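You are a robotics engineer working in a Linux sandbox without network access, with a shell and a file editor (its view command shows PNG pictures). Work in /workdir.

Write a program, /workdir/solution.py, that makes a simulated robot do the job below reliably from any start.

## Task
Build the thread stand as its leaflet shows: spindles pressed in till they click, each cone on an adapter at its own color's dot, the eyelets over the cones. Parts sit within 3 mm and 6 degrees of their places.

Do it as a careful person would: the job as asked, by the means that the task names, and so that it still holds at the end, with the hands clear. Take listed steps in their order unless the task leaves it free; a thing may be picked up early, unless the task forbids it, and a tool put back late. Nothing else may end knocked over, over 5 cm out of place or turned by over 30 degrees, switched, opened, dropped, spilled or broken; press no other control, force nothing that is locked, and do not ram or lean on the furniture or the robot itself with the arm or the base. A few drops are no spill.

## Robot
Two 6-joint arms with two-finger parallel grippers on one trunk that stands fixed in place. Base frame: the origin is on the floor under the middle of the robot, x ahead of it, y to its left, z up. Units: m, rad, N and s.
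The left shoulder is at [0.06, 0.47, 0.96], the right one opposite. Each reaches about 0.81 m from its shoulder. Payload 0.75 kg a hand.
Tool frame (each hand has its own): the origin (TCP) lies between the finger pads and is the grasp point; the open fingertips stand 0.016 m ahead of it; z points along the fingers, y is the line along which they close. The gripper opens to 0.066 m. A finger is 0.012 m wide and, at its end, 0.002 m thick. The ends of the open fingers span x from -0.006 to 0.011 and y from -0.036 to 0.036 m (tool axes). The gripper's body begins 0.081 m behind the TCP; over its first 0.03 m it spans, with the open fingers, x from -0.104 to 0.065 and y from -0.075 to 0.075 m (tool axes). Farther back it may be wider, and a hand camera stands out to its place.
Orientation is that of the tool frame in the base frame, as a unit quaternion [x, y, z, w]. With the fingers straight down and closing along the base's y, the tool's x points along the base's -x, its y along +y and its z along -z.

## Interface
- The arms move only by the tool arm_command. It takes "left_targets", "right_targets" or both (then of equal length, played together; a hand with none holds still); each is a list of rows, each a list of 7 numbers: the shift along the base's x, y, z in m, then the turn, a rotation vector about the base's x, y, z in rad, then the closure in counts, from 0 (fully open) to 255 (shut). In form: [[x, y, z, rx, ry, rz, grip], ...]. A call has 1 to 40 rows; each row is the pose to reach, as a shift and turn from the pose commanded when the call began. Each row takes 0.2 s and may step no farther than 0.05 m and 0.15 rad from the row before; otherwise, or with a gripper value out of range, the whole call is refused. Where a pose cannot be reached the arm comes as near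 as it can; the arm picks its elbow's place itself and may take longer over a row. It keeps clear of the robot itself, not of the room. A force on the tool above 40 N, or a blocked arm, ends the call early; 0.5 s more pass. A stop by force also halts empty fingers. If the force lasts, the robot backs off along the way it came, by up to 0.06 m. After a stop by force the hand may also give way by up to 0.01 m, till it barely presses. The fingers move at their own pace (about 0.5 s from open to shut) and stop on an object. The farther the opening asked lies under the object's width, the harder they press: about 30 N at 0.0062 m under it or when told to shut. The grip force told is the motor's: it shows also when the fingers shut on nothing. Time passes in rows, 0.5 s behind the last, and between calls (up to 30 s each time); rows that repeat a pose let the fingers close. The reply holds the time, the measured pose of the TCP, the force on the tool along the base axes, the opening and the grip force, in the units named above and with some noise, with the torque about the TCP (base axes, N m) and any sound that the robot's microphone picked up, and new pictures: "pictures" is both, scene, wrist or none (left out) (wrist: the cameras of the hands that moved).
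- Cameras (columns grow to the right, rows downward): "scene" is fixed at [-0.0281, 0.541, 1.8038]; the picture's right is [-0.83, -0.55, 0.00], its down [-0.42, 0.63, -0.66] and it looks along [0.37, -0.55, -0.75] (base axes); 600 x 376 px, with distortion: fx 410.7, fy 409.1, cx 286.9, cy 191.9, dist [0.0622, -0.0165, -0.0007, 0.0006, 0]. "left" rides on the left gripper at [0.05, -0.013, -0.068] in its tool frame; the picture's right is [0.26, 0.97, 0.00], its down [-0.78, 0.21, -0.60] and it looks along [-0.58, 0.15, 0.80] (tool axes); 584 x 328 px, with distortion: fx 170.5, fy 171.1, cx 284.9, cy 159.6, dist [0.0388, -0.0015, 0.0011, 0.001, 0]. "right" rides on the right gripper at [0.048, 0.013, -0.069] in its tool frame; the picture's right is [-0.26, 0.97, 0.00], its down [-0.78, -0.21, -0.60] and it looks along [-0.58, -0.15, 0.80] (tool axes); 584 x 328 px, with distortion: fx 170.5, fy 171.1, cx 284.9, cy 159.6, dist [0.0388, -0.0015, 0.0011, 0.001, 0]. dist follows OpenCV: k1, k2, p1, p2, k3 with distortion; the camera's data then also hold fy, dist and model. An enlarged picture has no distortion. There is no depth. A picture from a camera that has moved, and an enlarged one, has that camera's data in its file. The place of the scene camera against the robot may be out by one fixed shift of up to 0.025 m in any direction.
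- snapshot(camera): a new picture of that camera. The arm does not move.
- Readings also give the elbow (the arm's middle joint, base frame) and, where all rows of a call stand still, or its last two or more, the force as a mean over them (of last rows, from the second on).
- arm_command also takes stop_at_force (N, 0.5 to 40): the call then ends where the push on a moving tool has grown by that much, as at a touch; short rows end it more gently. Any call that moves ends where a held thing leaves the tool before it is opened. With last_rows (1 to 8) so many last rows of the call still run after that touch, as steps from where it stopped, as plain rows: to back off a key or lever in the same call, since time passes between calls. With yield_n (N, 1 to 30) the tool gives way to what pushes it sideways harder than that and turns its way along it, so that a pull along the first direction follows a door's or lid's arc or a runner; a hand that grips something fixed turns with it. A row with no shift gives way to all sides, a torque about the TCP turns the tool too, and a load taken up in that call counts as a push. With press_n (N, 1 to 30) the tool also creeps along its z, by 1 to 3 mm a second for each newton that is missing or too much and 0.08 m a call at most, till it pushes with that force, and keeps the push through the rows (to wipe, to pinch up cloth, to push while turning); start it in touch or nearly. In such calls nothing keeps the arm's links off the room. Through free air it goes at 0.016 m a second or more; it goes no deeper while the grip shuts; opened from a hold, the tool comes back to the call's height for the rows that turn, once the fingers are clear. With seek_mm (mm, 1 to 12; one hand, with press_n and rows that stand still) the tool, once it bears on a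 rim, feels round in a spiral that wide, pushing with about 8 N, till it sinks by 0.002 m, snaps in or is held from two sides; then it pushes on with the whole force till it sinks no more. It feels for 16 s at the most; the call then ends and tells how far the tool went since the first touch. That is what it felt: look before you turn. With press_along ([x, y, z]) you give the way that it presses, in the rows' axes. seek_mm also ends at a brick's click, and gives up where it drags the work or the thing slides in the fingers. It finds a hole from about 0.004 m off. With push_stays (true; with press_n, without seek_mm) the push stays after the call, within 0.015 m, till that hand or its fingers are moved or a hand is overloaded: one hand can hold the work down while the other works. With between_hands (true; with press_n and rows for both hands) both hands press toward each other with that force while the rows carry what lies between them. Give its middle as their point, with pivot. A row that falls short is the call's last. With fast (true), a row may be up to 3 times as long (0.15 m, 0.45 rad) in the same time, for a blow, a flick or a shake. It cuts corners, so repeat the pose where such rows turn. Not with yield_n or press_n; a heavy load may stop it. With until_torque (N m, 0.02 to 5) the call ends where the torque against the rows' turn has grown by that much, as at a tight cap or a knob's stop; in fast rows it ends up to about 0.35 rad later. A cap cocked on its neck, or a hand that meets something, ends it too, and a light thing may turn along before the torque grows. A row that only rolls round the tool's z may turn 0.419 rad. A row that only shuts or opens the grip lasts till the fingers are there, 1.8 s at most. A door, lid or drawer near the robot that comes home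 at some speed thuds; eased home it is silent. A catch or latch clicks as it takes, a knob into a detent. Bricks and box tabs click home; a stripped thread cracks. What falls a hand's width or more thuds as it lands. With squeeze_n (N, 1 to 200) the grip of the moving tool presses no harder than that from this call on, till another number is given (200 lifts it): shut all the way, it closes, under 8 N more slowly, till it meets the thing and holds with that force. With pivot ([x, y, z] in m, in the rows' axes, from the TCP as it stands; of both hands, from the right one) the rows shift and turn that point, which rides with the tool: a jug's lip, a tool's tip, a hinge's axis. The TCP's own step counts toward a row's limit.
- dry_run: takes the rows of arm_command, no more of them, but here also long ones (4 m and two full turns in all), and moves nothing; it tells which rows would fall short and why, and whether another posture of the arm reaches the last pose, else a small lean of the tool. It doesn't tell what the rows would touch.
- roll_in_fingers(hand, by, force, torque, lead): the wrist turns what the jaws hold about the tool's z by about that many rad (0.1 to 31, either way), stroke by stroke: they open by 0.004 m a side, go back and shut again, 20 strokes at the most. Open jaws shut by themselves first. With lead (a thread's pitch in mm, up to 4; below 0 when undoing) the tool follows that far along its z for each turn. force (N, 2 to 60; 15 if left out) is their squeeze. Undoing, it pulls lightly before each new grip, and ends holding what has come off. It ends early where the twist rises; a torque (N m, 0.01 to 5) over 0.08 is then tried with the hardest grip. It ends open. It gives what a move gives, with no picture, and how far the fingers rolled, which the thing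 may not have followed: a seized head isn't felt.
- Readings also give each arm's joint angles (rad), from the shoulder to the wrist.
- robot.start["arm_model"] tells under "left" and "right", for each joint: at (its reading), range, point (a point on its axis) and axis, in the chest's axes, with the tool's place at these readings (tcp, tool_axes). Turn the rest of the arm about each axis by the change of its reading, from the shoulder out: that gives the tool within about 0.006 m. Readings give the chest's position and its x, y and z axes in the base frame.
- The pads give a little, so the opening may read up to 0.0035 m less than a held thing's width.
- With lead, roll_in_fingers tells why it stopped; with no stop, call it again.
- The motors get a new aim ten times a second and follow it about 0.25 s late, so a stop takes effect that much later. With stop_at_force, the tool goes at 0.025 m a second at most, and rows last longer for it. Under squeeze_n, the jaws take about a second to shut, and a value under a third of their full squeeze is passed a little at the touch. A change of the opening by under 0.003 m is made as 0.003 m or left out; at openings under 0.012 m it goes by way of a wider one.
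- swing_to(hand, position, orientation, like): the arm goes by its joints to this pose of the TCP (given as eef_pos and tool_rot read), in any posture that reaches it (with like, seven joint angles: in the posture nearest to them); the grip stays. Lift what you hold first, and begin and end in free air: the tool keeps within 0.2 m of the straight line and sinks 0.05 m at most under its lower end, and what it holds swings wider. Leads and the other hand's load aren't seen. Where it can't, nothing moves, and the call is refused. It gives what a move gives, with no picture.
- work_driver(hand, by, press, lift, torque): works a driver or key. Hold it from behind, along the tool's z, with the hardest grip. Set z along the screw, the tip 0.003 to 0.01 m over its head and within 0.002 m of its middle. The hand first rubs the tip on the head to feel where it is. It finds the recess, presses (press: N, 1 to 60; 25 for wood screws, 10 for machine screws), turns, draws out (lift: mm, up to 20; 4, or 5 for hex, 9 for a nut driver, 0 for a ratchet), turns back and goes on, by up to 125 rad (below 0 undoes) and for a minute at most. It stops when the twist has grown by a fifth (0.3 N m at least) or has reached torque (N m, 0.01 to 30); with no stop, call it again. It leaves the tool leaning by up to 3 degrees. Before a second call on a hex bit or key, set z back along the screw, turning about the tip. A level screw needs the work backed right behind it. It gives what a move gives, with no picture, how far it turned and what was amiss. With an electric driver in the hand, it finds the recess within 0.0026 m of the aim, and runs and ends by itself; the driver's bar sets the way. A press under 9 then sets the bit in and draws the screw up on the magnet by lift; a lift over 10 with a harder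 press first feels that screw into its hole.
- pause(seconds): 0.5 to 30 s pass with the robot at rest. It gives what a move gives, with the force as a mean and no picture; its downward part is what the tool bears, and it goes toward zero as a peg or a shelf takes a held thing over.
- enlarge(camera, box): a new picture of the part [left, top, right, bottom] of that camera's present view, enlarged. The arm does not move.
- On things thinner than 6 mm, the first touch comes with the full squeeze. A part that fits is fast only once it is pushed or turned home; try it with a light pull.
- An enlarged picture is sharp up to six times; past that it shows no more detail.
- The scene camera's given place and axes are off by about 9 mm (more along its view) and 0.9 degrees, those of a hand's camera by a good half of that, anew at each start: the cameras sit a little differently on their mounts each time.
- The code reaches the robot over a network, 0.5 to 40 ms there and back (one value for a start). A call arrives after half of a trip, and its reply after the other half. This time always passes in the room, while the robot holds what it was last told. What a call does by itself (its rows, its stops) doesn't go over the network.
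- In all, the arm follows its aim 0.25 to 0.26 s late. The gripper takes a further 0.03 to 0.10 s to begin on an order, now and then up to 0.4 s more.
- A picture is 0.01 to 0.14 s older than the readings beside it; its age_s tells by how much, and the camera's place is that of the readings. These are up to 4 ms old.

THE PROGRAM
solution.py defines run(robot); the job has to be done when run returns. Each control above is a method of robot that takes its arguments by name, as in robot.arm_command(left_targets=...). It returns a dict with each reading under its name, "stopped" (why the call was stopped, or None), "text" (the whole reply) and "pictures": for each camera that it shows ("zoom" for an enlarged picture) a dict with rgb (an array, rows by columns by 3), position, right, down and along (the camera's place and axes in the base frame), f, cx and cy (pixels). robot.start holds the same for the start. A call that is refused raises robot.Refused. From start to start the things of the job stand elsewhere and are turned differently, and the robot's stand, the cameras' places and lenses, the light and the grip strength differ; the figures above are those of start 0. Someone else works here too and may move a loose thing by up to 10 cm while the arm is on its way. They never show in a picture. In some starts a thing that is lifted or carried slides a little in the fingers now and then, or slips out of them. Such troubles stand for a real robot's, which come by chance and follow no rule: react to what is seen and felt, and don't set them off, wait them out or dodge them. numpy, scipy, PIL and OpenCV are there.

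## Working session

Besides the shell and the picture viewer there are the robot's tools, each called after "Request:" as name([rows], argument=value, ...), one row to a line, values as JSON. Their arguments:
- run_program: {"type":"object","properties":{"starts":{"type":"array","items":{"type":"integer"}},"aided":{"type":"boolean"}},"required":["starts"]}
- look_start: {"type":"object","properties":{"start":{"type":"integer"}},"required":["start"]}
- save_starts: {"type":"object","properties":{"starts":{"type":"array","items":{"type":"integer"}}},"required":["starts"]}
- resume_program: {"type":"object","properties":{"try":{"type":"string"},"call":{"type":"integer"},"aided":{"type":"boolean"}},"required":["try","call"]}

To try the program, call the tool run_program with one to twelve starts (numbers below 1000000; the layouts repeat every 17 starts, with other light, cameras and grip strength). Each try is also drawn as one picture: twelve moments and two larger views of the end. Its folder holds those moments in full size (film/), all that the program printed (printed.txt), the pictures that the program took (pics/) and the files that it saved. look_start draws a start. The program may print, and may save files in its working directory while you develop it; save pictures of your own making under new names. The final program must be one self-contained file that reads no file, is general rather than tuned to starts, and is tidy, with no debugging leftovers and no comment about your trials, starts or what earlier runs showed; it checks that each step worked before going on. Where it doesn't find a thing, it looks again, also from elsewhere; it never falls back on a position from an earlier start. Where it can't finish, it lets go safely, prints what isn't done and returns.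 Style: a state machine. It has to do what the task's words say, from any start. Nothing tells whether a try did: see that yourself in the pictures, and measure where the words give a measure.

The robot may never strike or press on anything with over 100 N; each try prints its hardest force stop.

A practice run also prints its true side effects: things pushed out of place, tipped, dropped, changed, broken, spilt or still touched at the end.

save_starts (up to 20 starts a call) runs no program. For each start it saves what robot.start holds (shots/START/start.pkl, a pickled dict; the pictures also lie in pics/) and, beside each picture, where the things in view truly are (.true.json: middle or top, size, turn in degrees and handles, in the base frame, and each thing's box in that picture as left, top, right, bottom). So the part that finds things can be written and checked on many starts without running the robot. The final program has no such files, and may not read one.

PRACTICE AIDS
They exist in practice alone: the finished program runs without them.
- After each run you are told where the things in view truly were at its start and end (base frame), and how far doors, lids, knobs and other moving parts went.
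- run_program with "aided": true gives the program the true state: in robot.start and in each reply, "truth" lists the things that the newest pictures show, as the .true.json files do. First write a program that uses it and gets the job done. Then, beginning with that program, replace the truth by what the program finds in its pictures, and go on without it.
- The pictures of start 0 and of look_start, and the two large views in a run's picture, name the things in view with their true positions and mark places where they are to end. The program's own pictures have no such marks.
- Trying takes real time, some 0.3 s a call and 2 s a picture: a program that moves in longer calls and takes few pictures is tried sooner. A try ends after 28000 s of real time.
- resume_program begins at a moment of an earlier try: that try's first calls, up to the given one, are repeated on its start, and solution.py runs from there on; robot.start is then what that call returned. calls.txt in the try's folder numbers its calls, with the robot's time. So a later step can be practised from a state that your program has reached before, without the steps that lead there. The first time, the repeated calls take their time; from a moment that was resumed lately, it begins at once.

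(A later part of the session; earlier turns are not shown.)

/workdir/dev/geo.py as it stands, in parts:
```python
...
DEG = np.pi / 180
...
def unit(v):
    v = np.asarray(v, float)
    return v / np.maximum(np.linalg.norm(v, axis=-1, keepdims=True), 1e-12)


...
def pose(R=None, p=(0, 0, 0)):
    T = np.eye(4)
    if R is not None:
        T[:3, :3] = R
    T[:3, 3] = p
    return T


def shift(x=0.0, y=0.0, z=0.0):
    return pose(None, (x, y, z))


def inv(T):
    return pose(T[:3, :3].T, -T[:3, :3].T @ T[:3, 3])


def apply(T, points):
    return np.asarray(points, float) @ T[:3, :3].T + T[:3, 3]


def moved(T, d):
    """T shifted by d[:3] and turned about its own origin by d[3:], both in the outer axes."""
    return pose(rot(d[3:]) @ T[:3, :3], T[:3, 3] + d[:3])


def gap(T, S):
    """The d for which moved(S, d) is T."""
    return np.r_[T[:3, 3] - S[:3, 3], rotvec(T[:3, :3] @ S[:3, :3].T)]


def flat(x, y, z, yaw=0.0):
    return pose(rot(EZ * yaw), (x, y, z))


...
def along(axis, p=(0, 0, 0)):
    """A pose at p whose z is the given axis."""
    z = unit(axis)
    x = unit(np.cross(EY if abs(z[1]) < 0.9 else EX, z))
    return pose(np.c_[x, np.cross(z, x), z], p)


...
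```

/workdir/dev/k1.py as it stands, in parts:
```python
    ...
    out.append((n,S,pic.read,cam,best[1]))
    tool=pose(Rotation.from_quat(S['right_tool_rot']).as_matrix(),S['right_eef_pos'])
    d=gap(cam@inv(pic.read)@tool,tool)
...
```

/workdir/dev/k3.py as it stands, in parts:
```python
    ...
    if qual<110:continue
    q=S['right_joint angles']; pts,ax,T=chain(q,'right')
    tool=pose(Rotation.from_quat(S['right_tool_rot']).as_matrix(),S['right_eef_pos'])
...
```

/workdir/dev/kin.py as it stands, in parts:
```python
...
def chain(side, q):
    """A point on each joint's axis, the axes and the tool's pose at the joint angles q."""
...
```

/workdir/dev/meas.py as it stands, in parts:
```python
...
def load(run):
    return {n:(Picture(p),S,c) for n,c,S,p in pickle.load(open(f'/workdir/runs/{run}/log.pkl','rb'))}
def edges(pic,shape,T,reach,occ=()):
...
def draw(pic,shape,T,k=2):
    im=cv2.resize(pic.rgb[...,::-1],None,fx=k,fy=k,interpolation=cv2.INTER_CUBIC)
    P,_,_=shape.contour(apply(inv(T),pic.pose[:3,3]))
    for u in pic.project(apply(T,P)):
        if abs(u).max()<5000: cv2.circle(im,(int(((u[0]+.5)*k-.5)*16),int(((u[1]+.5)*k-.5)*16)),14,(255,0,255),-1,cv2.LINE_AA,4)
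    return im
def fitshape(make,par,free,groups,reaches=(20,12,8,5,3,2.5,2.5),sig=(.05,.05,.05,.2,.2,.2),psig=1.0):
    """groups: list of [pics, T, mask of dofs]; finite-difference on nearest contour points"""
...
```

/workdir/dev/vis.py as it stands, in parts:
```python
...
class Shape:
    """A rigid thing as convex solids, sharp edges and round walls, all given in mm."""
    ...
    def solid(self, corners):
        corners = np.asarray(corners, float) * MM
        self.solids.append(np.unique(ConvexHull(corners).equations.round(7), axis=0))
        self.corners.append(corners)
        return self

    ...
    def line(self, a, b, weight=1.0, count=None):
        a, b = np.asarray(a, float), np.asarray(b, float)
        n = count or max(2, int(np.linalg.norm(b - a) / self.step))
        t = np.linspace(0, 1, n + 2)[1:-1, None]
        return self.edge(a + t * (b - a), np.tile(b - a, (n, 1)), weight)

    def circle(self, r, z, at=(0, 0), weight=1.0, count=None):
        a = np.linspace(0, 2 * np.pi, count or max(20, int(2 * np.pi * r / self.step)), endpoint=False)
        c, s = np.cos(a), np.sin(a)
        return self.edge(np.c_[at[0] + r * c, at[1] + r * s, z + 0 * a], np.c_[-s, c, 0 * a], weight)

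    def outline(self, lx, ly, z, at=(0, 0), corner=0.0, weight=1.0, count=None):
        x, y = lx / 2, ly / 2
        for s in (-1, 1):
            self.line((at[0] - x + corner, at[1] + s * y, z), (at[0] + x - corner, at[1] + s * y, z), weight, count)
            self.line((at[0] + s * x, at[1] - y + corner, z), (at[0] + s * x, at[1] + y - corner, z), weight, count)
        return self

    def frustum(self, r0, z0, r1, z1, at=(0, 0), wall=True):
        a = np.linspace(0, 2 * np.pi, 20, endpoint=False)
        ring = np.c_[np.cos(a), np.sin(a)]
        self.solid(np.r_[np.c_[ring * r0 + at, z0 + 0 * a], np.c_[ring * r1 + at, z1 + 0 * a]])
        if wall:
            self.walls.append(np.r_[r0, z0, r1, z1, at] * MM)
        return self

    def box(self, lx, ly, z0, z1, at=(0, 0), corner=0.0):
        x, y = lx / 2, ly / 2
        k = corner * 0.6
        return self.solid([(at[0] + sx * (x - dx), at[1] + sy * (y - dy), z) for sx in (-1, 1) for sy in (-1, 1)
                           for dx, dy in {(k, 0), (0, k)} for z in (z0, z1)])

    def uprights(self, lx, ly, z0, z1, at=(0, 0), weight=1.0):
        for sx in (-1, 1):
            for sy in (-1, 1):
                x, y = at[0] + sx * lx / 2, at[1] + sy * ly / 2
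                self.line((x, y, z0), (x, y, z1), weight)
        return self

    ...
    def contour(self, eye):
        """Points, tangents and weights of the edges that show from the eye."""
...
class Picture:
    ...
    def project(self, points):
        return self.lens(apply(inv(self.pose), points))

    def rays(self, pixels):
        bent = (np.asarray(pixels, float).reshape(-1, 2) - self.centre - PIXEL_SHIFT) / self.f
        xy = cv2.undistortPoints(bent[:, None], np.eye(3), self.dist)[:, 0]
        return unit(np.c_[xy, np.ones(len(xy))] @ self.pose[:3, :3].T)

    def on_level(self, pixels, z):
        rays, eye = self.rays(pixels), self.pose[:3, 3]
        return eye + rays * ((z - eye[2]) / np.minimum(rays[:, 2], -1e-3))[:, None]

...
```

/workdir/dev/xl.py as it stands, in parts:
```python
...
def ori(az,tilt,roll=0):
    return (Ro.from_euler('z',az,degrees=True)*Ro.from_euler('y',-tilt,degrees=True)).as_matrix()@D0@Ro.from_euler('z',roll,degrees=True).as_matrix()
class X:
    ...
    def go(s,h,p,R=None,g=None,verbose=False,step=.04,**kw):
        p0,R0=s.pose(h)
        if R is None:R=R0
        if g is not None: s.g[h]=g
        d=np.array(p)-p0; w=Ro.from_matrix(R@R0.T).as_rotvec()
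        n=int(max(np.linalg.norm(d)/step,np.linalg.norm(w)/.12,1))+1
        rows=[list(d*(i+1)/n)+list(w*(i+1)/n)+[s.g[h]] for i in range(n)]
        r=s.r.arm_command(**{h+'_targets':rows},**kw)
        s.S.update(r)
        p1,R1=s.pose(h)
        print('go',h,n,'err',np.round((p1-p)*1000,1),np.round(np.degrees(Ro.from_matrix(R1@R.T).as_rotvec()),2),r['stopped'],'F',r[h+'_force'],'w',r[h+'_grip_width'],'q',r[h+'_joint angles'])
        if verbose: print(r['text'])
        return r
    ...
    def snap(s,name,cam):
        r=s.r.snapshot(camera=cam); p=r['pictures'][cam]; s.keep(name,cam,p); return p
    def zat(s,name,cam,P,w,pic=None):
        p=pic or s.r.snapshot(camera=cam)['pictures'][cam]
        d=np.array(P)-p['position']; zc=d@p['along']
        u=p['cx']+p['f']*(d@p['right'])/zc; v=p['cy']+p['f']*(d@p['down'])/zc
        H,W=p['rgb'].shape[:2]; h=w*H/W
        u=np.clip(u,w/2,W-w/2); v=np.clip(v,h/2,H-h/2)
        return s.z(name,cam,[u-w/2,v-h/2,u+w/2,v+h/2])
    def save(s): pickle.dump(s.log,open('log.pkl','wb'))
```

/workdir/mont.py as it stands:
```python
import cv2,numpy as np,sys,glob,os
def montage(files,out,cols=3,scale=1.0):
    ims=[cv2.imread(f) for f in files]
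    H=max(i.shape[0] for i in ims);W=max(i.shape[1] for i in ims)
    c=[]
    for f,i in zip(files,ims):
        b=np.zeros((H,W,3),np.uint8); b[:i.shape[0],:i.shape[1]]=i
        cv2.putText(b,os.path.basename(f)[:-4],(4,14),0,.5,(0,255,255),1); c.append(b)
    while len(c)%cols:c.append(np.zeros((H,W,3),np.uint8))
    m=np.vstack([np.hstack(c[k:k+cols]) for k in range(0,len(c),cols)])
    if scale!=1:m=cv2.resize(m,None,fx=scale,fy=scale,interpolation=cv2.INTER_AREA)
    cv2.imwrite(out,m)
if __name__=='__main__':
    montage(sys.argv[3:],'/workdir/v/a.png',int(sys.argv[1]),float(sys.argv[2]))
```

```bash
cd /workdir; python3 - <<'E'
import pickle,numpy as np
np.set_printoptions(linewidth=200,suppress=True)
L=pickle.load(open('runs/007_start7/log.pkl','rb'))
for tag,t,qc,q,C,R,F,st in L[:43]:
    print(tag,t,np.round((qc-L[0][2])*1000).astype(int),np.round((qc-q)*1000).astype(int),np.round((C-R)[:3,3]*1000,1),F)
for r in('007_start7','007_start12'):
  L=pickle.load(open(f'runs/{r}/log.pkl','rb'))
  for seg in (L[:43],L[43:]):
    e=np.array([(l[2]-l[3])*1000 for l in seg])
    print(r,'down',e[12:20].mean(0).round(1),e[12:20].std(0).round(1),'up',e[24:32].mean(0).round(1),e[24:32].std(0).round(1))
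E
```

```text
go 2.1 [0 0 0 0 0 0] [ -2   8 -22 -14  -9   9] [6.6 2.  6.1] [-5.7, -3.7, -1.2]
ramp 2.8 [0 0 0 0 0 0] [ -2   5 -20 -23  -3  19] [6.  0.3 6.2] [-5.9, -3.5, -1.4]
ramp 3.8 [ 5  3  5 13  8 13] [  3   2 -15 -26   3  25] [2.8 0.7 4.1] [-3.6, -3.3, 0.1]
ramp 4.5 [10  7 10 27 17 27] [  8   5  -8 -15  -5  24] [0.4 4.2 2.4] [-3.4, -2.4, 0.7]
ramp 5.2 [15 10 15 40 25 40] [ 10   4  -5 -15  -3  22] [-0.9  3.6 -0.1] [-0.6, -1.0, 1.3]
ramp 5.9 [20 13 20 53 33 53] [ 10   7 -12 -17   9  20] [-0.6  3.6  0.5] [0.1, -0.3, 0.7]
ramp 6.6 [25 17 25 67 42 67] [  8   9 -14 -12   8  17] [-0.2  3.8  0. ] [0.9, 0.7, 1.9]
ramp 7.3 [30 20 30 80 50 80] [ 13   7 -14 -18  13  22] [-1.9  3.9  0.1] [0.9, 0.6, 2.2]
ramp 8.0 [25 17 25 67 42 67] [  8   2 -19 -17   1   8] [2.1 4.  6.7] [-2.5, -2.7, -0.1]
ramp 8.8 [20 13 20 53 33 53] [  3  -2 -21 -22  -4  11] [5.1 2.  9.8] [-4.4, -3.5, -1.7]
ramp 9.5 [15 10 15 40 25 40] [ -1  -5 -21 -21  -3  12] [ 5.7  1.  11.9] [-3.6, -2.9, -2.4]
ramp 10.3 [10  7 10 27 17 27] [  0  -8 -22 -19   0  14] [ 4.8  0.6 13.5] [-3.0, -1.2, -1.0]
ramp 11.0 [ 5  3  5 13  8 13] [  2 -12 -20 -29   5  20] [ 4.  -0.1 14.9] [-2.8, -0.7, -1.5]
ramp 11.7 [0 0 0 0 0 0] [  0 -15 -17 -30   0  21] [ 4.  -1.  15.3] [-2.0, -1.8, -2.3]
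ramp 12.4 [ -5  -3  -5 -13  -8 -13] [  0 -18 -16 -24  -7  21] [ 3.8 -0.2 17.9] [-1.8, -1.0, -2.8]
ramp 13.2 [-10  -7 -10 -27 -17 -27] [ -1 -20 -14 -33  -7  22] [ 4.5 -1.8 19.2] [-0.7, 0.8, -2.0]
ramp 13.9 [-15 -10 -15 -40 -25 -40] [  1 -23  -9 -32  -6  26] [ 2.8 -1.7 19.3] [-0.8, -0.2, -2.8]
ramp 14.6 [-20 -13 -20 -53 -33 -53] [ -2 -26 -10 -27  -8  12] [ 3.2 -3.  21.2] [-0.8, 1.0, -3.4]
ramp 15.3 [-25 -17 -25 -67 -42 -67] [  0 -26 -12 -26   3  17] [ 1.6 -3.1 21. ] [2.3, 2.9, -2.1]
ramp 16.0 [-30 -20 -30 -80 -50 -80] [  0 -22 -17 -26   6  21] [ 1.9 -2.6 20.8] [1.8, 2.5, -1.1]
ramp 16.7 [-25 -17 -25 -67 -42 -67] [  5 -19 -12 -26   7  32] [-0.3 -0.6 16.1] [4.1, 2.5, 0.2]
ramp 17.4 [-20 -13 -20 -53 -33 -53] [ 10 -15  -7 -20   3  24] [-2.5  2.5 12.5] [2.0, 1.8, -0.6]
ramp 18.4 [-15 -10 -15 -40 -25 -40] [ 10 -12  -5 -26  -1  33] [-1.8  2.2 10.2] [3.7, 1.4, 1.2]
ramp 19.1 [-10  -7 -10 -27 -17 -27] [  9  -9  -4 -20   2  29] [-2.1  2.5  7. ] [3.5, 2.6, 1.5]
ramp 19.8 [ -5  -3  -5 -13  -8 -13] [  7  -5  -6 -17  -4  23] [-0.4  2.6  6.8] [0.4, -0.6, 0.3]
ramp 20.5 [0 0 0 0 0 0] [  9  -2  -6 -20   3  31] [-1.   2.4  4.3] [2.5, 1.8, 1.9]
ramp 21.2 [ 5  3  5 13  8 13] [  9   1 -10 -17   5  20] [-0.5  3.   3.9] [0.8, 0.2, 1.6]
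ramp 22.1 [10  7 10 27 17 27] [ 14   5 -15 -24   9  29] [-1.1  4.2  3.1] [1.4, -0.4, 2.1]
ramp 22.8 [15 10 15 40 25 40] [ 12   6 -12 -16   6  22] [-0.8  4.6  0.7] [0.5, -0.8, 1.0]
ramp 23.6 [20 13 20 53 33 53] [ 15   7  -9 -28   3  32] [-1.7  5.  -0.9] [1.3, -0.5, 1.8]
ramp 24.4 [25 17 25 67 42 67] [ 11   8 -11 -15   4  24] [-1.5  4.2 -0.9] [0.4, 0.2, 2.4]
ramp 25.1 [30 20 30 80 50 80] [  6   9 -13  -9   8  15] [ 0.3  2.8 -1. ] [1.7, -0.4, 1.6]
pause 27.6 [30 20 30 80 50 80] [  6   9 -14  -9   6  14] [0.7 3.1 0. ] [0.1, 0.1, 1.8]
pause 30.1 [30 20 30 80 50 80] [  6   9 -14  -9   6  14] [0.9 2.9 0.7] [-0.4, -0.4, 1.1]
pause 32.6 [30 20 30 80 50 80] [  4   9 -16  -9   6  14] [1.3 2.8 1.2] [-0.7, -1.1, 0.1]
rand 33.5 [  8  -9 -28 -77  31  66] [ -5 -20 -26 -16   3   7] [ 5.5 -1.8 23.1] [-0.1, -0.2, -2.9]
rand 34.4 [  6   9   3  70  32 -80] [ -2  -2 -10 -12   3  11] [ 2.6 -1.2  4.9] [2.4, 2.8, 1.1]
rand 35.1 [ 21 -19  14 -52  36   7] [ 12 -21  -6 -31   5  27] [-1.4  1.3 14.5] [6.2, 4.2, 0.7]
rand 35.9 [-12  -3 -28 -60  17  24] [  4  -4 -20 -29   0  32] [ 3.6  0.9 11.5] [-3.9, -2.9, -2.2]
rand 36.8 [ 7 -5 30 77 19 24] [ 12  -7 -14 -14   8  22] [-1.8  4.9  9.3] [4.2, 3.6, 1.1]
rand 37.5 [ 11  -4 -22  35   3 -30] [ 17  -6 -30 -28   2  18] [ 0.5  7.6 16.1] [-2.4, -0.7, -2.3]
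rand 38.2 [ -1  16  26 -23   7 -29] [  5   9 -11 -34   5  23] [ 3.1 -0.2 -0.5] [-0.1, 0.7, 2.1]
rand 39.1 [  6  -6  -7  62 -27  20] [ 11 -13 -23 -22  -5  35] [ 1.   5.6 17.8] [-0.6, -1.6, -1.6]
007_start7 down [  0.4 -20.3 -14.1 -28.3  -1.7  19.9] [1.1 4.8 3.6 2.8 5.4 3.6] up [ 10.8   3.5 -10.  -18.3   4.4  24.5] [3.  4.8 3.  5.4 3.7 5.5]
007_start7 down [  3.1 -12.   -9.3 -17.   -7.2   8.1] [1.8 1.3 4.  2.2 2.6 3.9] up [ 9.8  5.8  4.4 -6.6 -1.4 12.3] [1.4 1.5 1.9 1.2 1.3 2.4]
007_start12 down [ -2.6 -20.8 -18.6 -18.5   0.7  10.3] [2.4 3.  2.3 4.5 2.2 6.2] up [  9.8   3.1  -9.1 -10.4   7.7  19. ] [0.9 2.7 2.1 2.5 2.5 3.3]
007_start12 down [ -2.2 -10.2 -15.8 -10.5  -1.1   1.5] [2.8 1.1 1.2 3.4 1.2 3.9] up [10.5  8.3 -3.4 -5.   4.5 13.2] [0.7 1.1 3.  1.  2.1 2.4]
```

```bash
cd /workdir/dev; cat > m2.py <<'E'
from meas import *
L=load('005_start7')
def base():
    s=Shape(2.0)
    s.box(100,264,4,18,corner=8).box(21.5,38,18,38,(34.2,0),3)
    s.outline(100,264,18,corner=9,count=30).outline(100,264,4,corner=9,count=30,weight=.5)
    for k in range(4):
        y=(1.5-k)*66; s.circle(4.15,18,(-13.9,y),count=16).circle(4.9,18.5,(-42.7,y),count=16)
    s.outline(21.5,38,38,(34.2,0),3,count=6).outline(8.8,24.9,38,(34.2,0),count=6)
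    return s
B=flat(.534,-.19,.909,-3*DEG)
G=[[[L[n][0] for n in('s_base','s_base1','s_base2')],moved(B,np.array([-.0098,-.0057,.0203,.2*DEG,.4*DEG,.1*DEG]))]]
fitshape(base,{},[],G,reaches=(8,6,4,3,2,2))
for n,(p,S,c) in L.items():
    if c=='scene': p.pose=B@inv(G[0][1])@p.read
P=lambda n:L[n][0]
show=[]
def spindle(rp=4,lp=10,cp=1,rf=18,tf=4,rs=5.5,top=65,ct=3,rt=3.5):
    s=Shape(1.0)
    s.frustum(rp-cp,-lp,rp,-lp+cp).frustum(rp,-lp+cp,rp,0).frustum(rf,0,rf,tf).frustum(rs,tf,rs,top-ct).frustum(rs,top-ct,rt,top)
    return s.circle(rp-cp,-lp).circle(rf,0).circle(rf,tf).circle(rt,top)
def two(p,a,b,za,zb):
    A=p.on_level([a],.909+za)[0];Bb=p.on_level([b],.909+zb)[0]; return along(Bb-A,A)
g=[[[P('s_sp')],two(P('s_sp'),(362,220),(158,142),.018,.005),(.003,.003,.0003,.1,.1,.1)],[[P('s_mast')],two(P('s_mast'),(533,178),(355,168),.018,.005),(.003,.003,.0003,.1,.1,.1)]]
def init(p,T,a,b,la,lb,d):
    r=p.rays([a,b]); e=p.pose[:3,3]; A=e+r[0]*d
    ts=np.linspace(.5*d,1.5*d,2000); Bs=e+ts[:,None]*r[1]; err=abs(np.linalg.norm(Bs-A,axis=1)-(lb-la))+.01*np.linalg.norm(unit(Bs-A)-T,axis=1)
    Bb=Bs[err.argmin()]; z=unit(Bb-A); return along(z,A-z*la)
p=P('l0_sp'); g.append([[p],init(p,EZ,(328,97),(295,258),.004,.065,np.linalg.norm(p.pose[:3,3]-[.43,.229,.941]))])
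par=dict(rp=4,lp=10,cp=1,rf=18,tf=4,rs=5.5,top=65,ct=3,rt=3.5)
par=fitshape(spindle,par,[k for k in par if k!='rf'],g,reaches=(14,10,8,8,6,5,4,3,3,2.5),psig=3)
for x in g: show.append(draw(x[0][0],spindle(**par),x[1],1)); print(x[1][:3,3].round(4),np.degrees(np.arccos(x[1][2,2])))
def adapter(r0=12.5,r1=10.3,h=26,rb=6):
    return Shape(1.0).frustum(r0,0,r1,h).circle(r0,0).circle(r1,h).circle(rb,h)
g=[[[P('s_ad')],flat(*P('s_ad').on_level([u],.935)[0][:2],.909),(.003,.003,.0002,.002,.002,.002)] for u in[(205,154),(441,218)]]
par=dict(r0=12.5,r1=10.3,h=26,rb=6); par=fitshape(adapter,par,list(par),g,reaches=(8,6,5,4,3,3),psig=3)
show.append(draw(g[0][0][0],adapter(**par),g[0][1],1)); print(g[0][1][:3,3],g[1][1][:3,3])
def cone(rr=23,hr=3,r0=22,r1=16,h1=73,rn=11,rt=10.5,h=82,rb=6.5):
    return Shape(1.5).frustum(rr,0,rr,hr).frustum(r0,hr,r1,h1).frustum(rn,h1,rt,h).circle(rr,0).circle(r0,hr).circle(r1,h1).circle(rn,h1).circle(rt,h).circle(rb,h)
g=[[[P('s_cone')],flat(*P('s_cone').on_level([(352,165)],.991)[0][:2],.909),(.003,.003,.0002,.002,.002,.002)]]
p=P('r0_cone'); g.append([[p],init(p,EZ,(262,45),(305,330),0,.075,np.linalg.norm(p.pose[:3,3]-[.402,-.413,.909]))])
par=dict(rr=23,hr=3,r0=22,r1=16,h1=73,rn=11,rt=10.5,h=82,rb=6.5); par=fitshape(cone,par,[k for k in par if k not in('h',)],g,reaches=(20,14,10,8,6,5,4,3,3),psig=3)
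for x in g: show.append(draw(x[0][0],cone(**par),x[1],1))
Tb=flat(.587,-.445,.909); p=P('s_bar')
for nm,u,z in [('eye',[(99,181),(233,231),(369,281),(506,332)],.003),('beam',[(126,80),(118,97),(548,233),(541,250)],.008),('hub',[(306,128),(375,154),(362,187),(294,162)],.016),('hole',[(325,144),(355,155),(349,170),(318,158)],.016)]:
    print(nm,(apply(inv(Tb),p.on_level(u,.909+z))*1000).round(1).tolist())
Tr=flat(.424,.177,.909,-6*DEG); p=P('s_rack')
for nm,u,z in [('hole',[(142,111),(300,190),(380,230)],.028),('corner',[(117,57),(76,119),(478,320),(515,257)],.028),('mast',[(428,181)],.164)]:
    print(nm,(apply(inv(Tr),p.on_level(u,.909+z))*1000).round(1).tolist())
show=[np.pad(s,((0,377-s.shape[0]),(0,600-s.shape[1]),(0,0))) for s in show]
cv2.imwrite('../v/a.png',np.vstack([np.hstack(show[:3]),np.hstack(show[3:6])]))
E
python3 m2.py
```

```text
rms [0.17, 0.25, 0.25]
{}
rms [0.2, 0.18, 0.24]
{'rp': 4.06, 'lp': 11.06, 'cp': 1.05, 'rf': 18.0, 'tf': 3.99, 'rs': 5.51, 'top': 64.01, 'ct': 2.94, 'rt': 3.61}
[0.4826 0.2913 0.9269] 102.16377184454883
[0.465 0.007 0.927] 101.97865820157396
[0.4231 0.2389 0.9358] 1.06269638081194
rms [0.22, 0.23]
{'r0': 12.64, 'r1': 10.39, 'h': 26.16, 'rb': 5.86}
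[ 0.43329548 -0.08440751  0.90900463] [ 0.43897448 -0.14095197  0.90902022]
rms [0.46, 0.41]
{'rr': 22.95, 'hr': -0.11, 'r0': 22.87, 'r1': 15.86, 'h1': 71.88, 'rn': 10.51, 'rt': 9.55, 'h': 82.0, 'rb': 6.35}
eye [[-28.1, 99.0, 3.0], [-28.6, 33.1, 3.0], [-28.8, -32.9, 3.0], [-29.2, -98.6, 3.0]]
beam [[23.0, 103.1, 8.0], [13.4, 104.0, 8.0], [22.6, -103.1, 8.0], [13.3, -102.2, 8.0]]
hub [[27.6, 17.5, 16.0], [27.0, -16.2, 16.0], [9.0, -15.2, 16.0], [9.2, 17.8, 16.0]]
hole [[23.2, 6.9, 16.0], [23.1, -7.7, 16.0], [14.9, -7.2, 16.0], [15.3, 8.0, 16.0]]
hole [[2.2, 111.0, 28.0], [2.4, -5.2, 28.0], [2.5, -62.9, 28.0]]
corner [[26.5, 145.7, 28.0], [-21.7, 144.6, 28.0], [-20.4, -145.9, 28.0], [25.6, -145.4, 28.0]]
mast [[2.9, -117.8, 164.0]]
```

View /workdir/v/a.png

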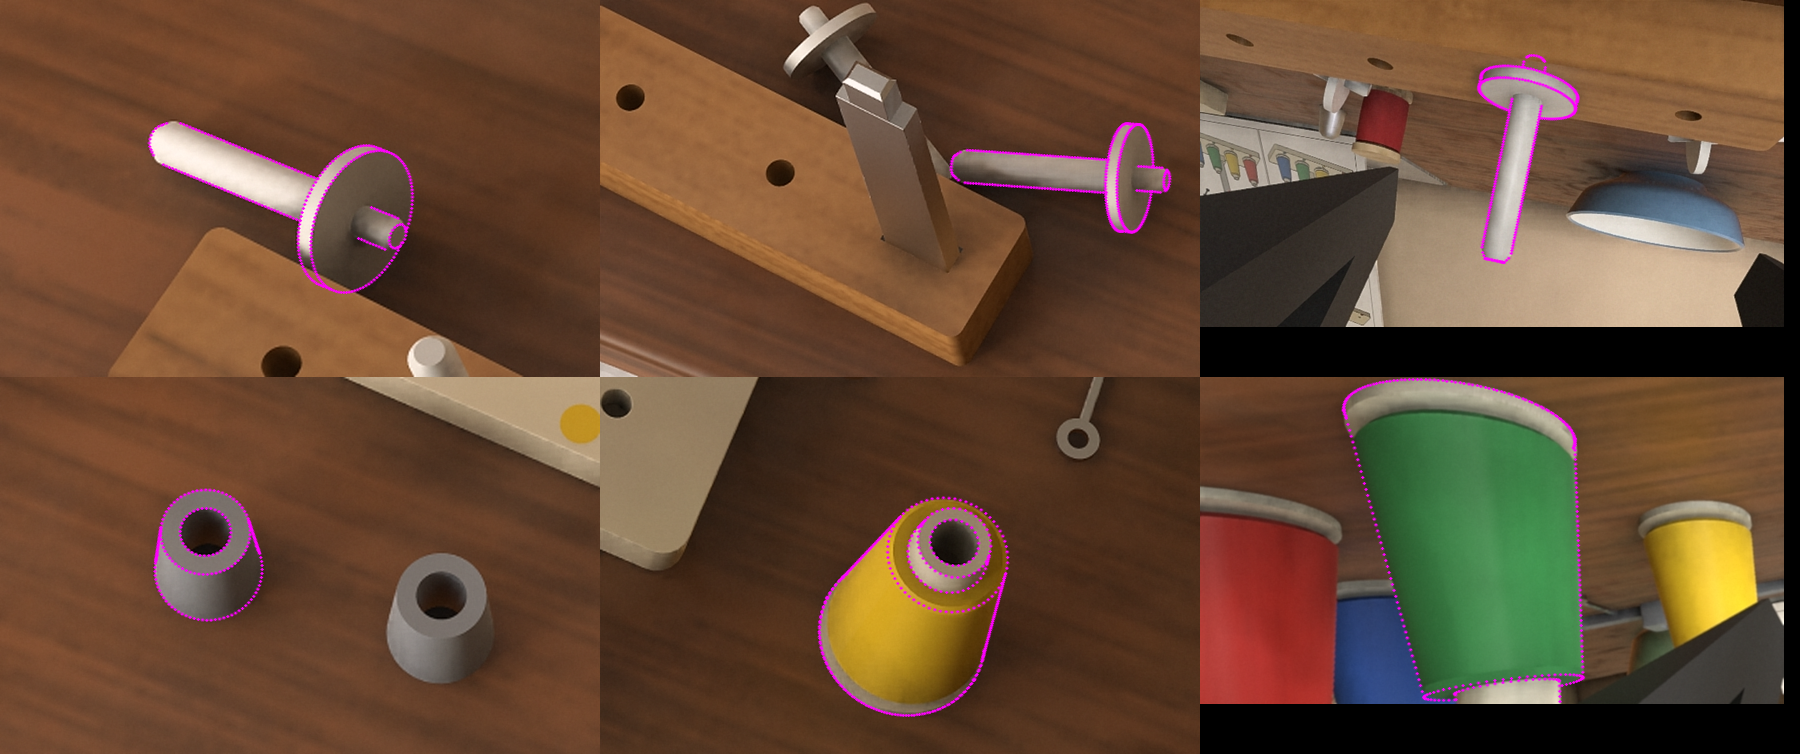

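```bash
cd /workdir
cat > solution.py <<'E'
import sys; sys.path.insert(0,'/workdir/dev')
from xl import *
def run(robot):
    x=X(robot)
    x.go('left',[.36,.30,1.15],ori(0,10),pictures='none')
    x.go('right',[.42,-.25,1.12],ori(10,25),pictures='none')
    for h in('right','left'):
        for g in (0,100,190):
            x.go(h,x.pose(h)[0],g=g,pictures='none'); x.go(h,x.pose(h)[0],g=g,pictures='none')
            x.snap(f'{h}{g}',h); x.z(f'{h}{g}z',h,[190,90,390,202])
        x.go(h,x.pose(h)[0],g=0,pictures='none')
    p=x.snap('s','scene')
    x.zat('s_base','scene',[.534,-.19,.92],120,p)
    C=np.array([.52,-.17,1.12])
    a=C-p['position']; a/=np.linalg.norm(a)
    x.go('right',C,ori(20,50),pictures='none')
    x.go('right',C,ori(20,90),pictures='none')
    for k,(roll,g) in enumerate([(0,0),(-45,0),(-90,0),(-90,255)]):
        R=ori(np.degrees(np.arctan2(a[1],a[0])),90+np.degrees(np.arccos(-a[2])),roll)
        x.go('right',C,R,g=g,pictures='none'); x.go('right',C,R,g=g,pictures='none')
        x.zat('g%d'%k,'scene',C-R[:,2]*.1,220,p); x.zat('h%d'%k,'scene',C-R[:,2]*.04,90,p)
    x.go('right',C,ori(20,70),g=0,pictures='none')
    x.go('right',[.5,-.3,1.12],ori(10,30),pictures='none')
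    for k,(P,R) in enumerate([([.57,-.44,1.02],ori(0,15)),([.56,-.41,1.04],ori(0,35))]):
        x.go('right',P,R,pictures='none')
        p=x.snap('b%d'%k,'right'); x.zat('b%dz'%k,'right',[.6,-.445,.917],110,p); x.zat('b%dy'%k,'right',[.59,-.445,.917],260,p)
    x.save()
E
```

```text
(no output)
```

Request:
run_program(starts=[7])

```text
start 7: the program ran to its end; ended at 39 s after 58 calls; force stops 0; side effects: none; picture: runs/008_start7/film.png
truly, at the start (base frame, m): thread stand base middle [0.534, -0.19, 0.928], turned -93.0 degrees; cone adapter middle [0.432, -0.085, 0.922], turned 37.0 degrees; red thread cone middle [0.426, -0.5, 0.95], turned -23.0 degrees; cone adapter middle [0.438, -0.142, 0.922], turned 59.0 degrees; yellow thread cone middle [0.488, -0.384, 0.95], turned -16.0 degrees; cone adapter middle [0.432, -0.213, 0.922], turned 114.0 degrees; green thread cone middle [0.402, -0.413, 0.95], turned 25.0 degrees; cone adapter middle [0.437, -0.293, 0.922], turned 73.0 degrees; blue thread cone middle [0.509, -0.528, 0.95], turned -156.0 degrees; flat mast middle [0.412, 0.06, 0.994], turned -96.0 degrees; thread guide bar middle [0.587, -0.445, 0.917], turned -90.0 degrees; cone spindle middle [0.482, 0.316, 0.922], turned 12.0 degrees; cone spindle middle [0.43, 0.229, 0.963], turned -96.0 degrees; cone spindle middle [0.459, 0.101, 0.922], turned -46.0 degrees; cone spindle middle [0.458, 0.032, 0.922], turned 146.0 degrees; spindle rack middle [0.424, 0.177, 0.923], turned -96.0 degrees
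truly, at the end (base frame, m): thread stand base middle [0.534, -0.19, 0.928], turned -93.0 degrees; cone adapter middle [0.432, -0.085, 0.922], turned 37.0 degrees; red thread cone middle [0.426, -0.5, 0.95], turned -23.0 degrees; cone adapter middle [0.438, -0.142, 0.922], turned 59.0 degrees; yellow thread cone middle [0.488, -0.384, 0.95], turned -16.0 degrees; cone adapter middle [0.432, -0.213, 0.922], turned 114.0 degrees; green thread cone middle [0.402, -0.413, 0.95], turned 25.0 degrees; cone adapter middle [0.437, -0.293, 0.922], turned 73.0 degrees; blue thread cone middle [0.509, -0.528, 0.95], turned -156.0 degrees; flat mast middle [0.412, 0.06, 0.994], turned -96.0 degrees; thread guide bar middle [0.587, -0.445, 0.917], turned -90.0 degrees; cone spindle middle [0.482, 0.316, 0.922], turned 12.0 degrees; cone spindle middle [0.43, 0.229, 0.963], turned -96.0 degrees; cone spindle middle [0.459, 0.101, 0.922], turned -46.0 degrees; cone spindle middle [0.458, 0.032, 0.922], turned 146.0 degrees; flower vase middle [0.7, -0.47, 1.009], turned 90.0 degrees
err [0.  0.2 0. ] [0. 0. 0.] None F [2.7, -2.6, 1.0] w 0.04 q [0.557, -0.108, 0.0, 1.395, -0.079, 1.71, 0.539]
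go left 2 err [0. 0. 0.] [0. 0. 0.] None F [2.9, -1.2, 2.3] w 0.04 q [0.557, -0.108, 0.0, 1.395, -0.079, 1.71, 0.539]
go left 2 err [0.  0.2 0. ] [0. 0. 0.] None F [2.6, -1.4, 1.9] w 0.017 q [0.557, -0.108, 0.0, 1.395, -0.079, 1.71, 0.539]
go left 2 err [0. 0. 0.] [0. 0. 0.] None F [2.4, -2.1, 1.7] w 0.017 q [0.557, -0.108, 0.0, 1.395, -0.079, 1.71, 0.539]
go left 2 err [-0.2  0.3  0.1] [ 0.11 -0.11  0.01] None F [3.2, -0.7, 1.3] w 0.0658 q [0.557, -0.11, 0.0, 1.396, -0.08, 1.71, 0.539]
go right 4 err [-2.5 -2.7 -4.9] [-0.59  0.57  0.11] None F [-4.4, -3.7, -2.7] w 0.0655 q [0.663, 0.136, 0.0, 1.447, -0.356, 0.757, 0.468]
go right 6 err [2.6 2.  7.8] [ 0.54 -0.23  0.36] None F [0.6, 0.1, 2.0] w 0.0655 q [0.702, 0.098, 0.0, 1.909, -2.438, 0.555, 2.522]
go right 4 err [ 0.6 -1.2 -4.6] [-0.97  0.27 -0.54] None F [-2.1, -2.4, 1.5] w 0.0655 q [0.717, 0.311, 0.0, 1.957, -2.707, 1.189, 2.763]
go right 2 err [-0.1  0.1 -2.7] [-0.18 -0.13 -0.05] None F [-3.6, -3.1, 1.0] w 0.0655 q [0.721, 0.314, 0.0, 1.955, -2.71, 1.199, 2.779]
go right 7 err [-0.5  6.5 -5.8] [-0.03  1.09  1.95] None F [2.2, 2.4, -4.7] w 0.0655 q [0.723, 0.314, 0.0, 1.953, -2.731, 1.171, 2.019]
go right 2 err [-0.2  1.7 -2.1] [-0.76  0.25  0.27] None F [2.0, 1.4, -2.6] w 0.0655 q [0.719, 0.309, 0.0, 1.953, -2.716, 1.183, 1.988]
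go right 7 err [1.3 0.4 2.7] [-0.3  -0.47  1.76] None F [2.7, 2.5, -3.3] w 0.0655 q [0.703, 0.304, 0.0, 1.953, -2.756, 1.18, 1.236]
go right 2 err [ 1.9 -5.2  3.1] [-0.09 -0.55 -0.51] None F [2.3, 1.7, -2.2] w 0.0655 q [0.709, 0.302, 0.0, 1.953, -2.712, 1.194, 1.203]
go right 2 err [-1.9 -0.8  2.4] [ 0.29 -0.09 -0.12] None F [2.2, 1.9, -0.8] w 0.0 q [0.723, 0.302, 0.0, 1.953, -2.702, 1.192, 1.203]
go right 2 err [-2.5  0.8  2.8] [-0.1  -0.39  0.26] None F [0.0, 1.1, 0.9] w 0.0 q [0.723, 0.302, 0.0, 1.955, -2.712, 1.192, 1.203]
go right 15 err [  0.3   1.4 -14.1] [-1.91  2.32 -1.22] None F [-0.6, 0.9, -2.5] w 0.0658 q [0.705, 0.082, 0.0, 1.728, -1.101, 0.398, 1.203]
go right 6 err [-1.   0.3 13.7] [ 0.75 -1.38 -0.8 ] None F [-5.3, -2.1, -2.7] w 0.0658 q [0.424, 0.045, 0.0, 1.368, -0.14, 1.196, 0.281]
go right 5 err [-6.6 -3.5  2.4] [ 0.5   0.3  -0.28] None F [-7.0, -0.4, -2.6] w 0.0658 q [0.056, 0.33, 0.0, 1.269, -0.009, 1.286, 0.063]
go right 3 err [ 8.5 -3.3 -6. ] [-0.58  0.81 -0.06] None F [6.2, 0.2, 1.1] w 0.0658 q [0.147, 0.154, 0.0, 1.58, -0.124, 0.824, 0.201]
```

```bash
cd /workdir/runs/008_start7; python3 ../../mont.py 3 1 g0.png g2.png h2.png right0z.png right100z.png right190z.png left100z.png b0z.png b1y.png
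```

```text
(no output)
```

View /workdir/v/a.png

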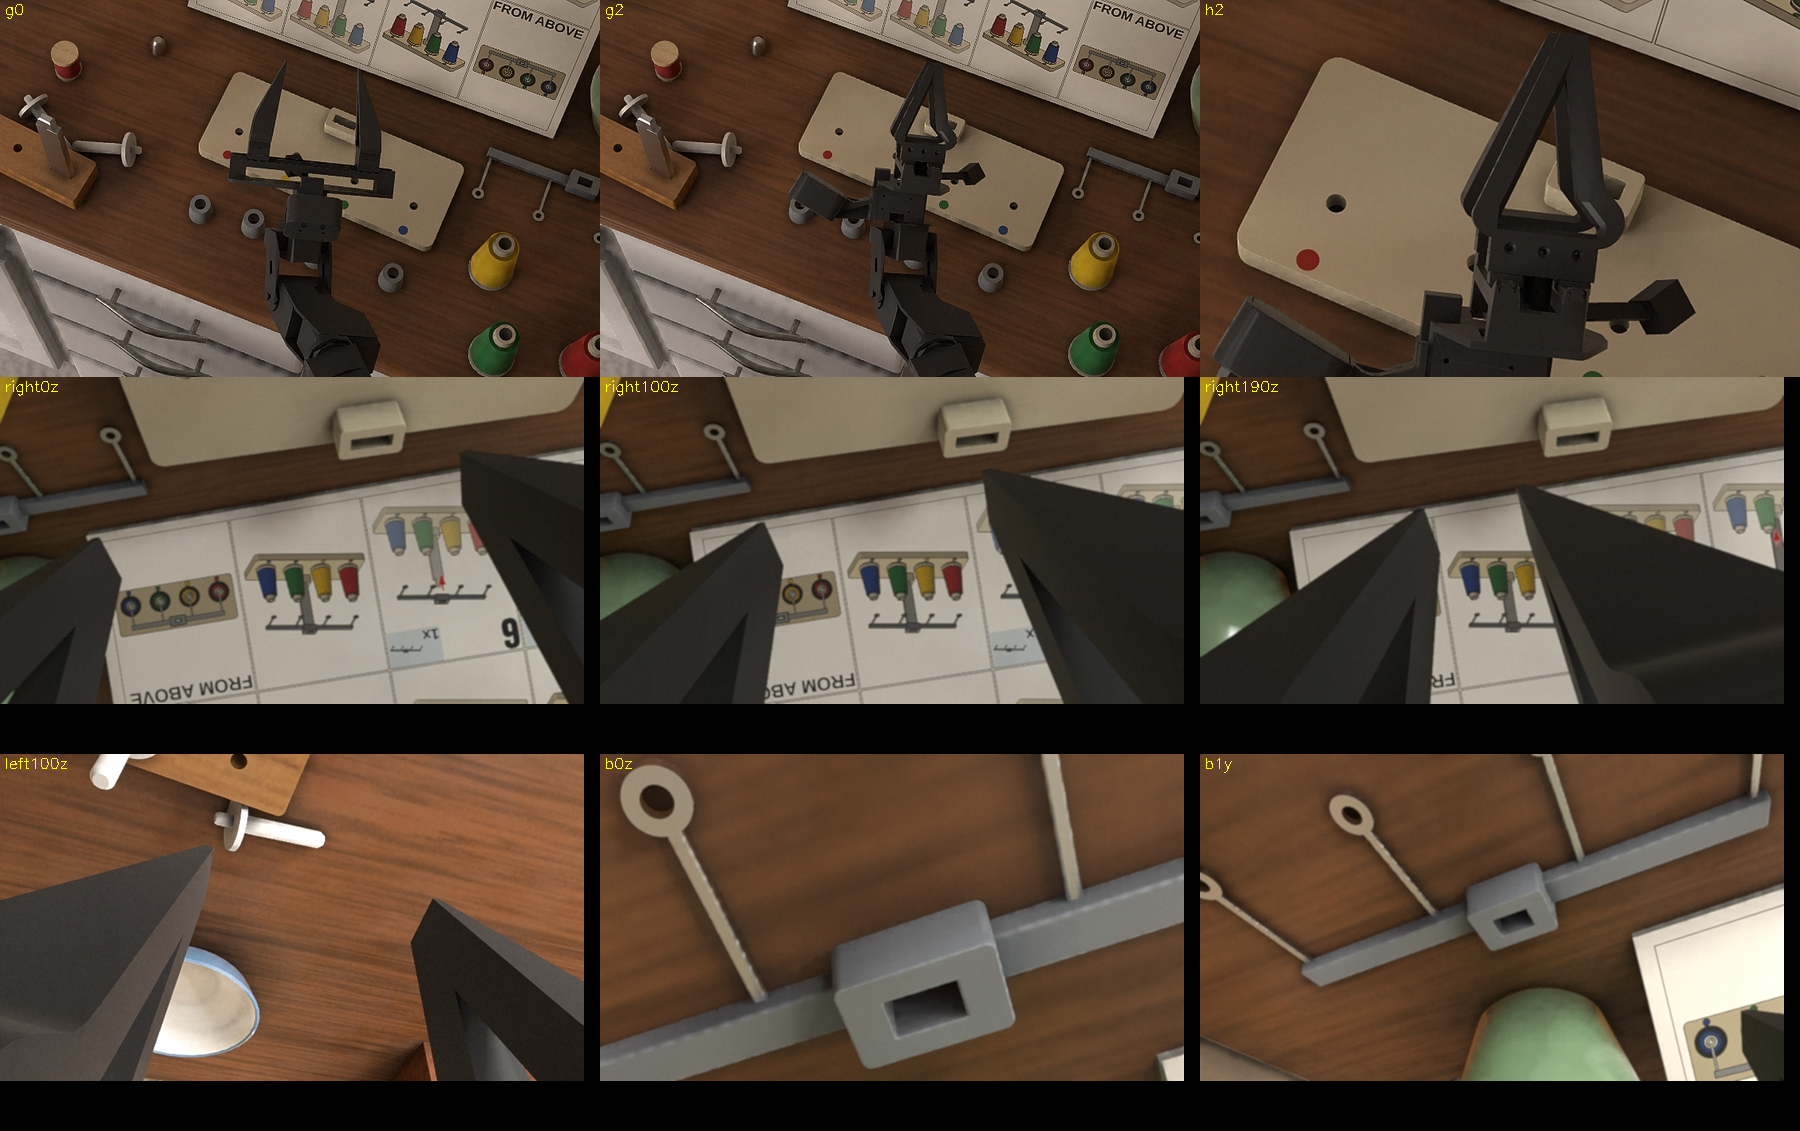

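```bash
cd /workdir/dev; cat > m3.py <<'E'
from meas import *
from kin import *
L=load('008_start7')
def finger(w,x0=0,a=5,sa=.3,si=.08,t=1.5,so=.42,zt=16,dw=0,ln=40):
    s=Shape(1.5)
    for sg in(-1,1):
        def c(u,d,i): return np.array([x0+u*(a+sa*d),sg*(w/2+dw+(si*d if i else t+so*d)),zt-d])
        s.solid([c(u,d,i) for u in(-1,1) for d in(0,55) for i in(0,1)])
        for u in(-1,1):
            for i in(0,1): s.line(c(u,0,i),c(u,ln,i))
        s.line(c(-1,0,1),c(1,0,1),count=8); s.line(c(1,0,0),c(1,0,1),count=2)
    return s
def tool(S,h): return pose(Rotation.from_quat(S[h+'_tool_rot']).as_matrix(),S[h+'_eef_pos'])
from scipy.optimize import least_squares
# corner based first guess, right camera: (near corner, far corner) of each tip
obs={'right0z':[(100,159),(121,202),(461,75),(462,129)],'right100z':[(164,145),(183,189),(383,95),(389,148)],'right190z':[(224,131),(240,176),(317,112),None]}
def res(x):
    r=[]
    for n,us in obs.items():
        p,S,h=L[n]; T=tool(S,h); w=S[h+'_grip_width']
        for u,(sx,sy) in zip(us,[(1,-1),(-1,-1),(1,1),(-1,1)]):
            if u: r+=list(p.project(apply(T,[[x[0]+sx*x[3],x[1]+sy*(w/2+x[4]),x[2]]]))[0]-u)
    return r
f=least_squares(res,[0,0,.016,.005,0]); print(f.x*1000,np.round(f.fun,1))
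par=dict(x0=0,a=f.x[3]*1000,sa=.3,si=.08,t=1.5,so=.42,dw=0)
off=shift(f.x[0],f.x[1],f.x[2]-.016)
def resid(x,st):
    pass
keys=list(par)
offs={'right':off,'left':shift(0,0,.004)}
names=['right0z','right100z','right190z','right0','right100','left0z','left100z','left190z']
from scipy.spatial import cKDTree
for it,reach in enumerate((25,18,12,8,6,4,3,3,2.5,2.5)):
    Js=[];rs=[];st_=[]
    for n in names:
        p,S,h=L[n]; T0=tool(S,h); w=S[h+'_grip_width']*1000; T=T0@offs[h]; sh=finger(w,**par)
        uv,nn,o,st,W=edges(p,sh,T,reach*(1 if n[-1]=='z' else .5)+.5)
        wt=np.clip((st-3)/5,0,1)/(1+(o/(reach/4))**2)
        def dn(s,S_):
            P,_,_=s.contour(apply(inv(S_),p.pose[:3,3])); u=p.project(apply(S_,P)); d,i=cKDTree(u).query(uv); return np.where(d<1.5,((u[i]-uv)*nn).sum(1),0)
        J=np.zeros((len(uv),12+len(keys))); b=0 if h=='right' else 6
        for k in range(6):
            d=np.zeros(6); d[k]=2e-5 if k<3 else 2e-4; J[:,b+k]=dn(sh,T0@moved(offs[h],d))/d[k]
        for k,name in enumerate(keys):
            e=.02 if name in('x0','a','t','dw') else .001
            J[:,12+k]=dn(finger(w,**dict(par,**{name:par[name]+e})),T)/e
        Js.append(J*np.sqrt(wt)[:,None]); rs.append(o*np.sqrt(wt)); st_.append(round(np.sqrt((wt*o*o).sum()/wt.sum()),2))
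    J=np.vstack(Js);r=np.concatenate(rs)
    x=np.linalg.solve(J.T@J+np.diag(1/np.array(([.005]*3+[.002]*3)*2+[1e-4,1,.03,.02,.5,.03,.5])**2)*(reach/2)**2,J.T@r)
    offs['right']=moved(offs['right'],x[:6]); offs['left']=moved(offs['left'],x[6:12])
    for k,name in enumerate(keys): par[name]+=x[12+k]
print(st_,{k:round(v,3) for k,v in par.items()})
for h in offs: print(h,np.round(gap(offs[h],np.eye(4))*[1e3,1e3,1e3,57.3,57.3,57.3],2), (inv(offs[h])@inv(tool(L[h+'0'][1],h))@L[h+'0'][0].read)[:3,3]*1000)
show=[]
for n in ['right0z','right100','left100z']:
    p,S,h=L[n]; show.append(draw(p,finger(S[h+'_grip_width']*1000,**par),tool(S,h)@offs[h],1))
# scene overlays
def hand(w):
    s=finger(w,**par,ln=72)
    def bx(x0,x1,y0,y1,z0,z1):
        at=((x0+x1)/2,(y0+y1)/2); s.outline(x1-x0,y1-y0,z0,at).outline(x1-x0,y1-y0,z1,at).uprights(x1-x0,y1-y0,z0,z1,at)
    bx(-20,20,-78,78,-115,-81); bx(40,68,2,26,-95,-72); bx(-122,-62,-28,28,-155,-105); bx(-62,20,-18,18,-150,-110); bx(-30,30,-30,30,-230,-150)
    return s
for n,tip in [('g0',None),('g2',None),('h2',None)]:
    p,S,h=L[n]; p.pose=inv(moved(flat(.534,-.19,.909),np.array([-.0098,-.0057,.0203,.2*DEG,.4*DEG,.1*DEG]))@inv(flat(.534,-.19,.909)))@p.read
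    q=np.array(S['right_joint angles'])[[0,1,3,4,5,6]]+np.array([-.17,.12,.02,.12,1.05,2.53])*DEG
    show.append(draw(p,hand(66),chain('right',q)[2],1))
show=[np.pad(s,((0,377-s.shape[0]),(0,600-s.shape[1]),(0,0))) for s in show]
cv2.imwrite('../v/a.png',np.vstack([np.hstack(show[:3]),np.hstack(show[3:6])]))
E
python3 m3.py
```

```text
[1.04309303e+00 8.00924734e-02 1.02166351e+01 5.09502184e+00
 9.04813561e-03] [-0.4  1.9  2.3  1.1 -0.5 -0.7  1.1 -2.1 -0.3  1.9  0.9  1.7 -1.5 -0.1
  0.  -3.1 -0.6  0.8  0.3  1.4 -0.9 -2.2]
[np.float64(0.65), np.float64(0.82), np.float64(0.76), np.float64(0.59), np.float64(0.63), np.float64(0.46), np.float64(1.01), np.float64(1.02)] {'x0': np.float64(-0.0), 'a': np.float64(5.269), 'sa': np.float64(0.345), 'si': np.float64(0.085), 't': np.float64(-0.905), 'so': np.float64(0.323), 'dw': np.float64(0.506)}
right [ 1.47 -0.67 -6.26  0.07  0.1  -0.41] [ 44.44551109  12.86646736 -63.46236226]
left [-0.95  0.88  6.51 -0.12 -0.08  0.1 ] [ 49.81042906 -13.06603664 -76.73118089]
```

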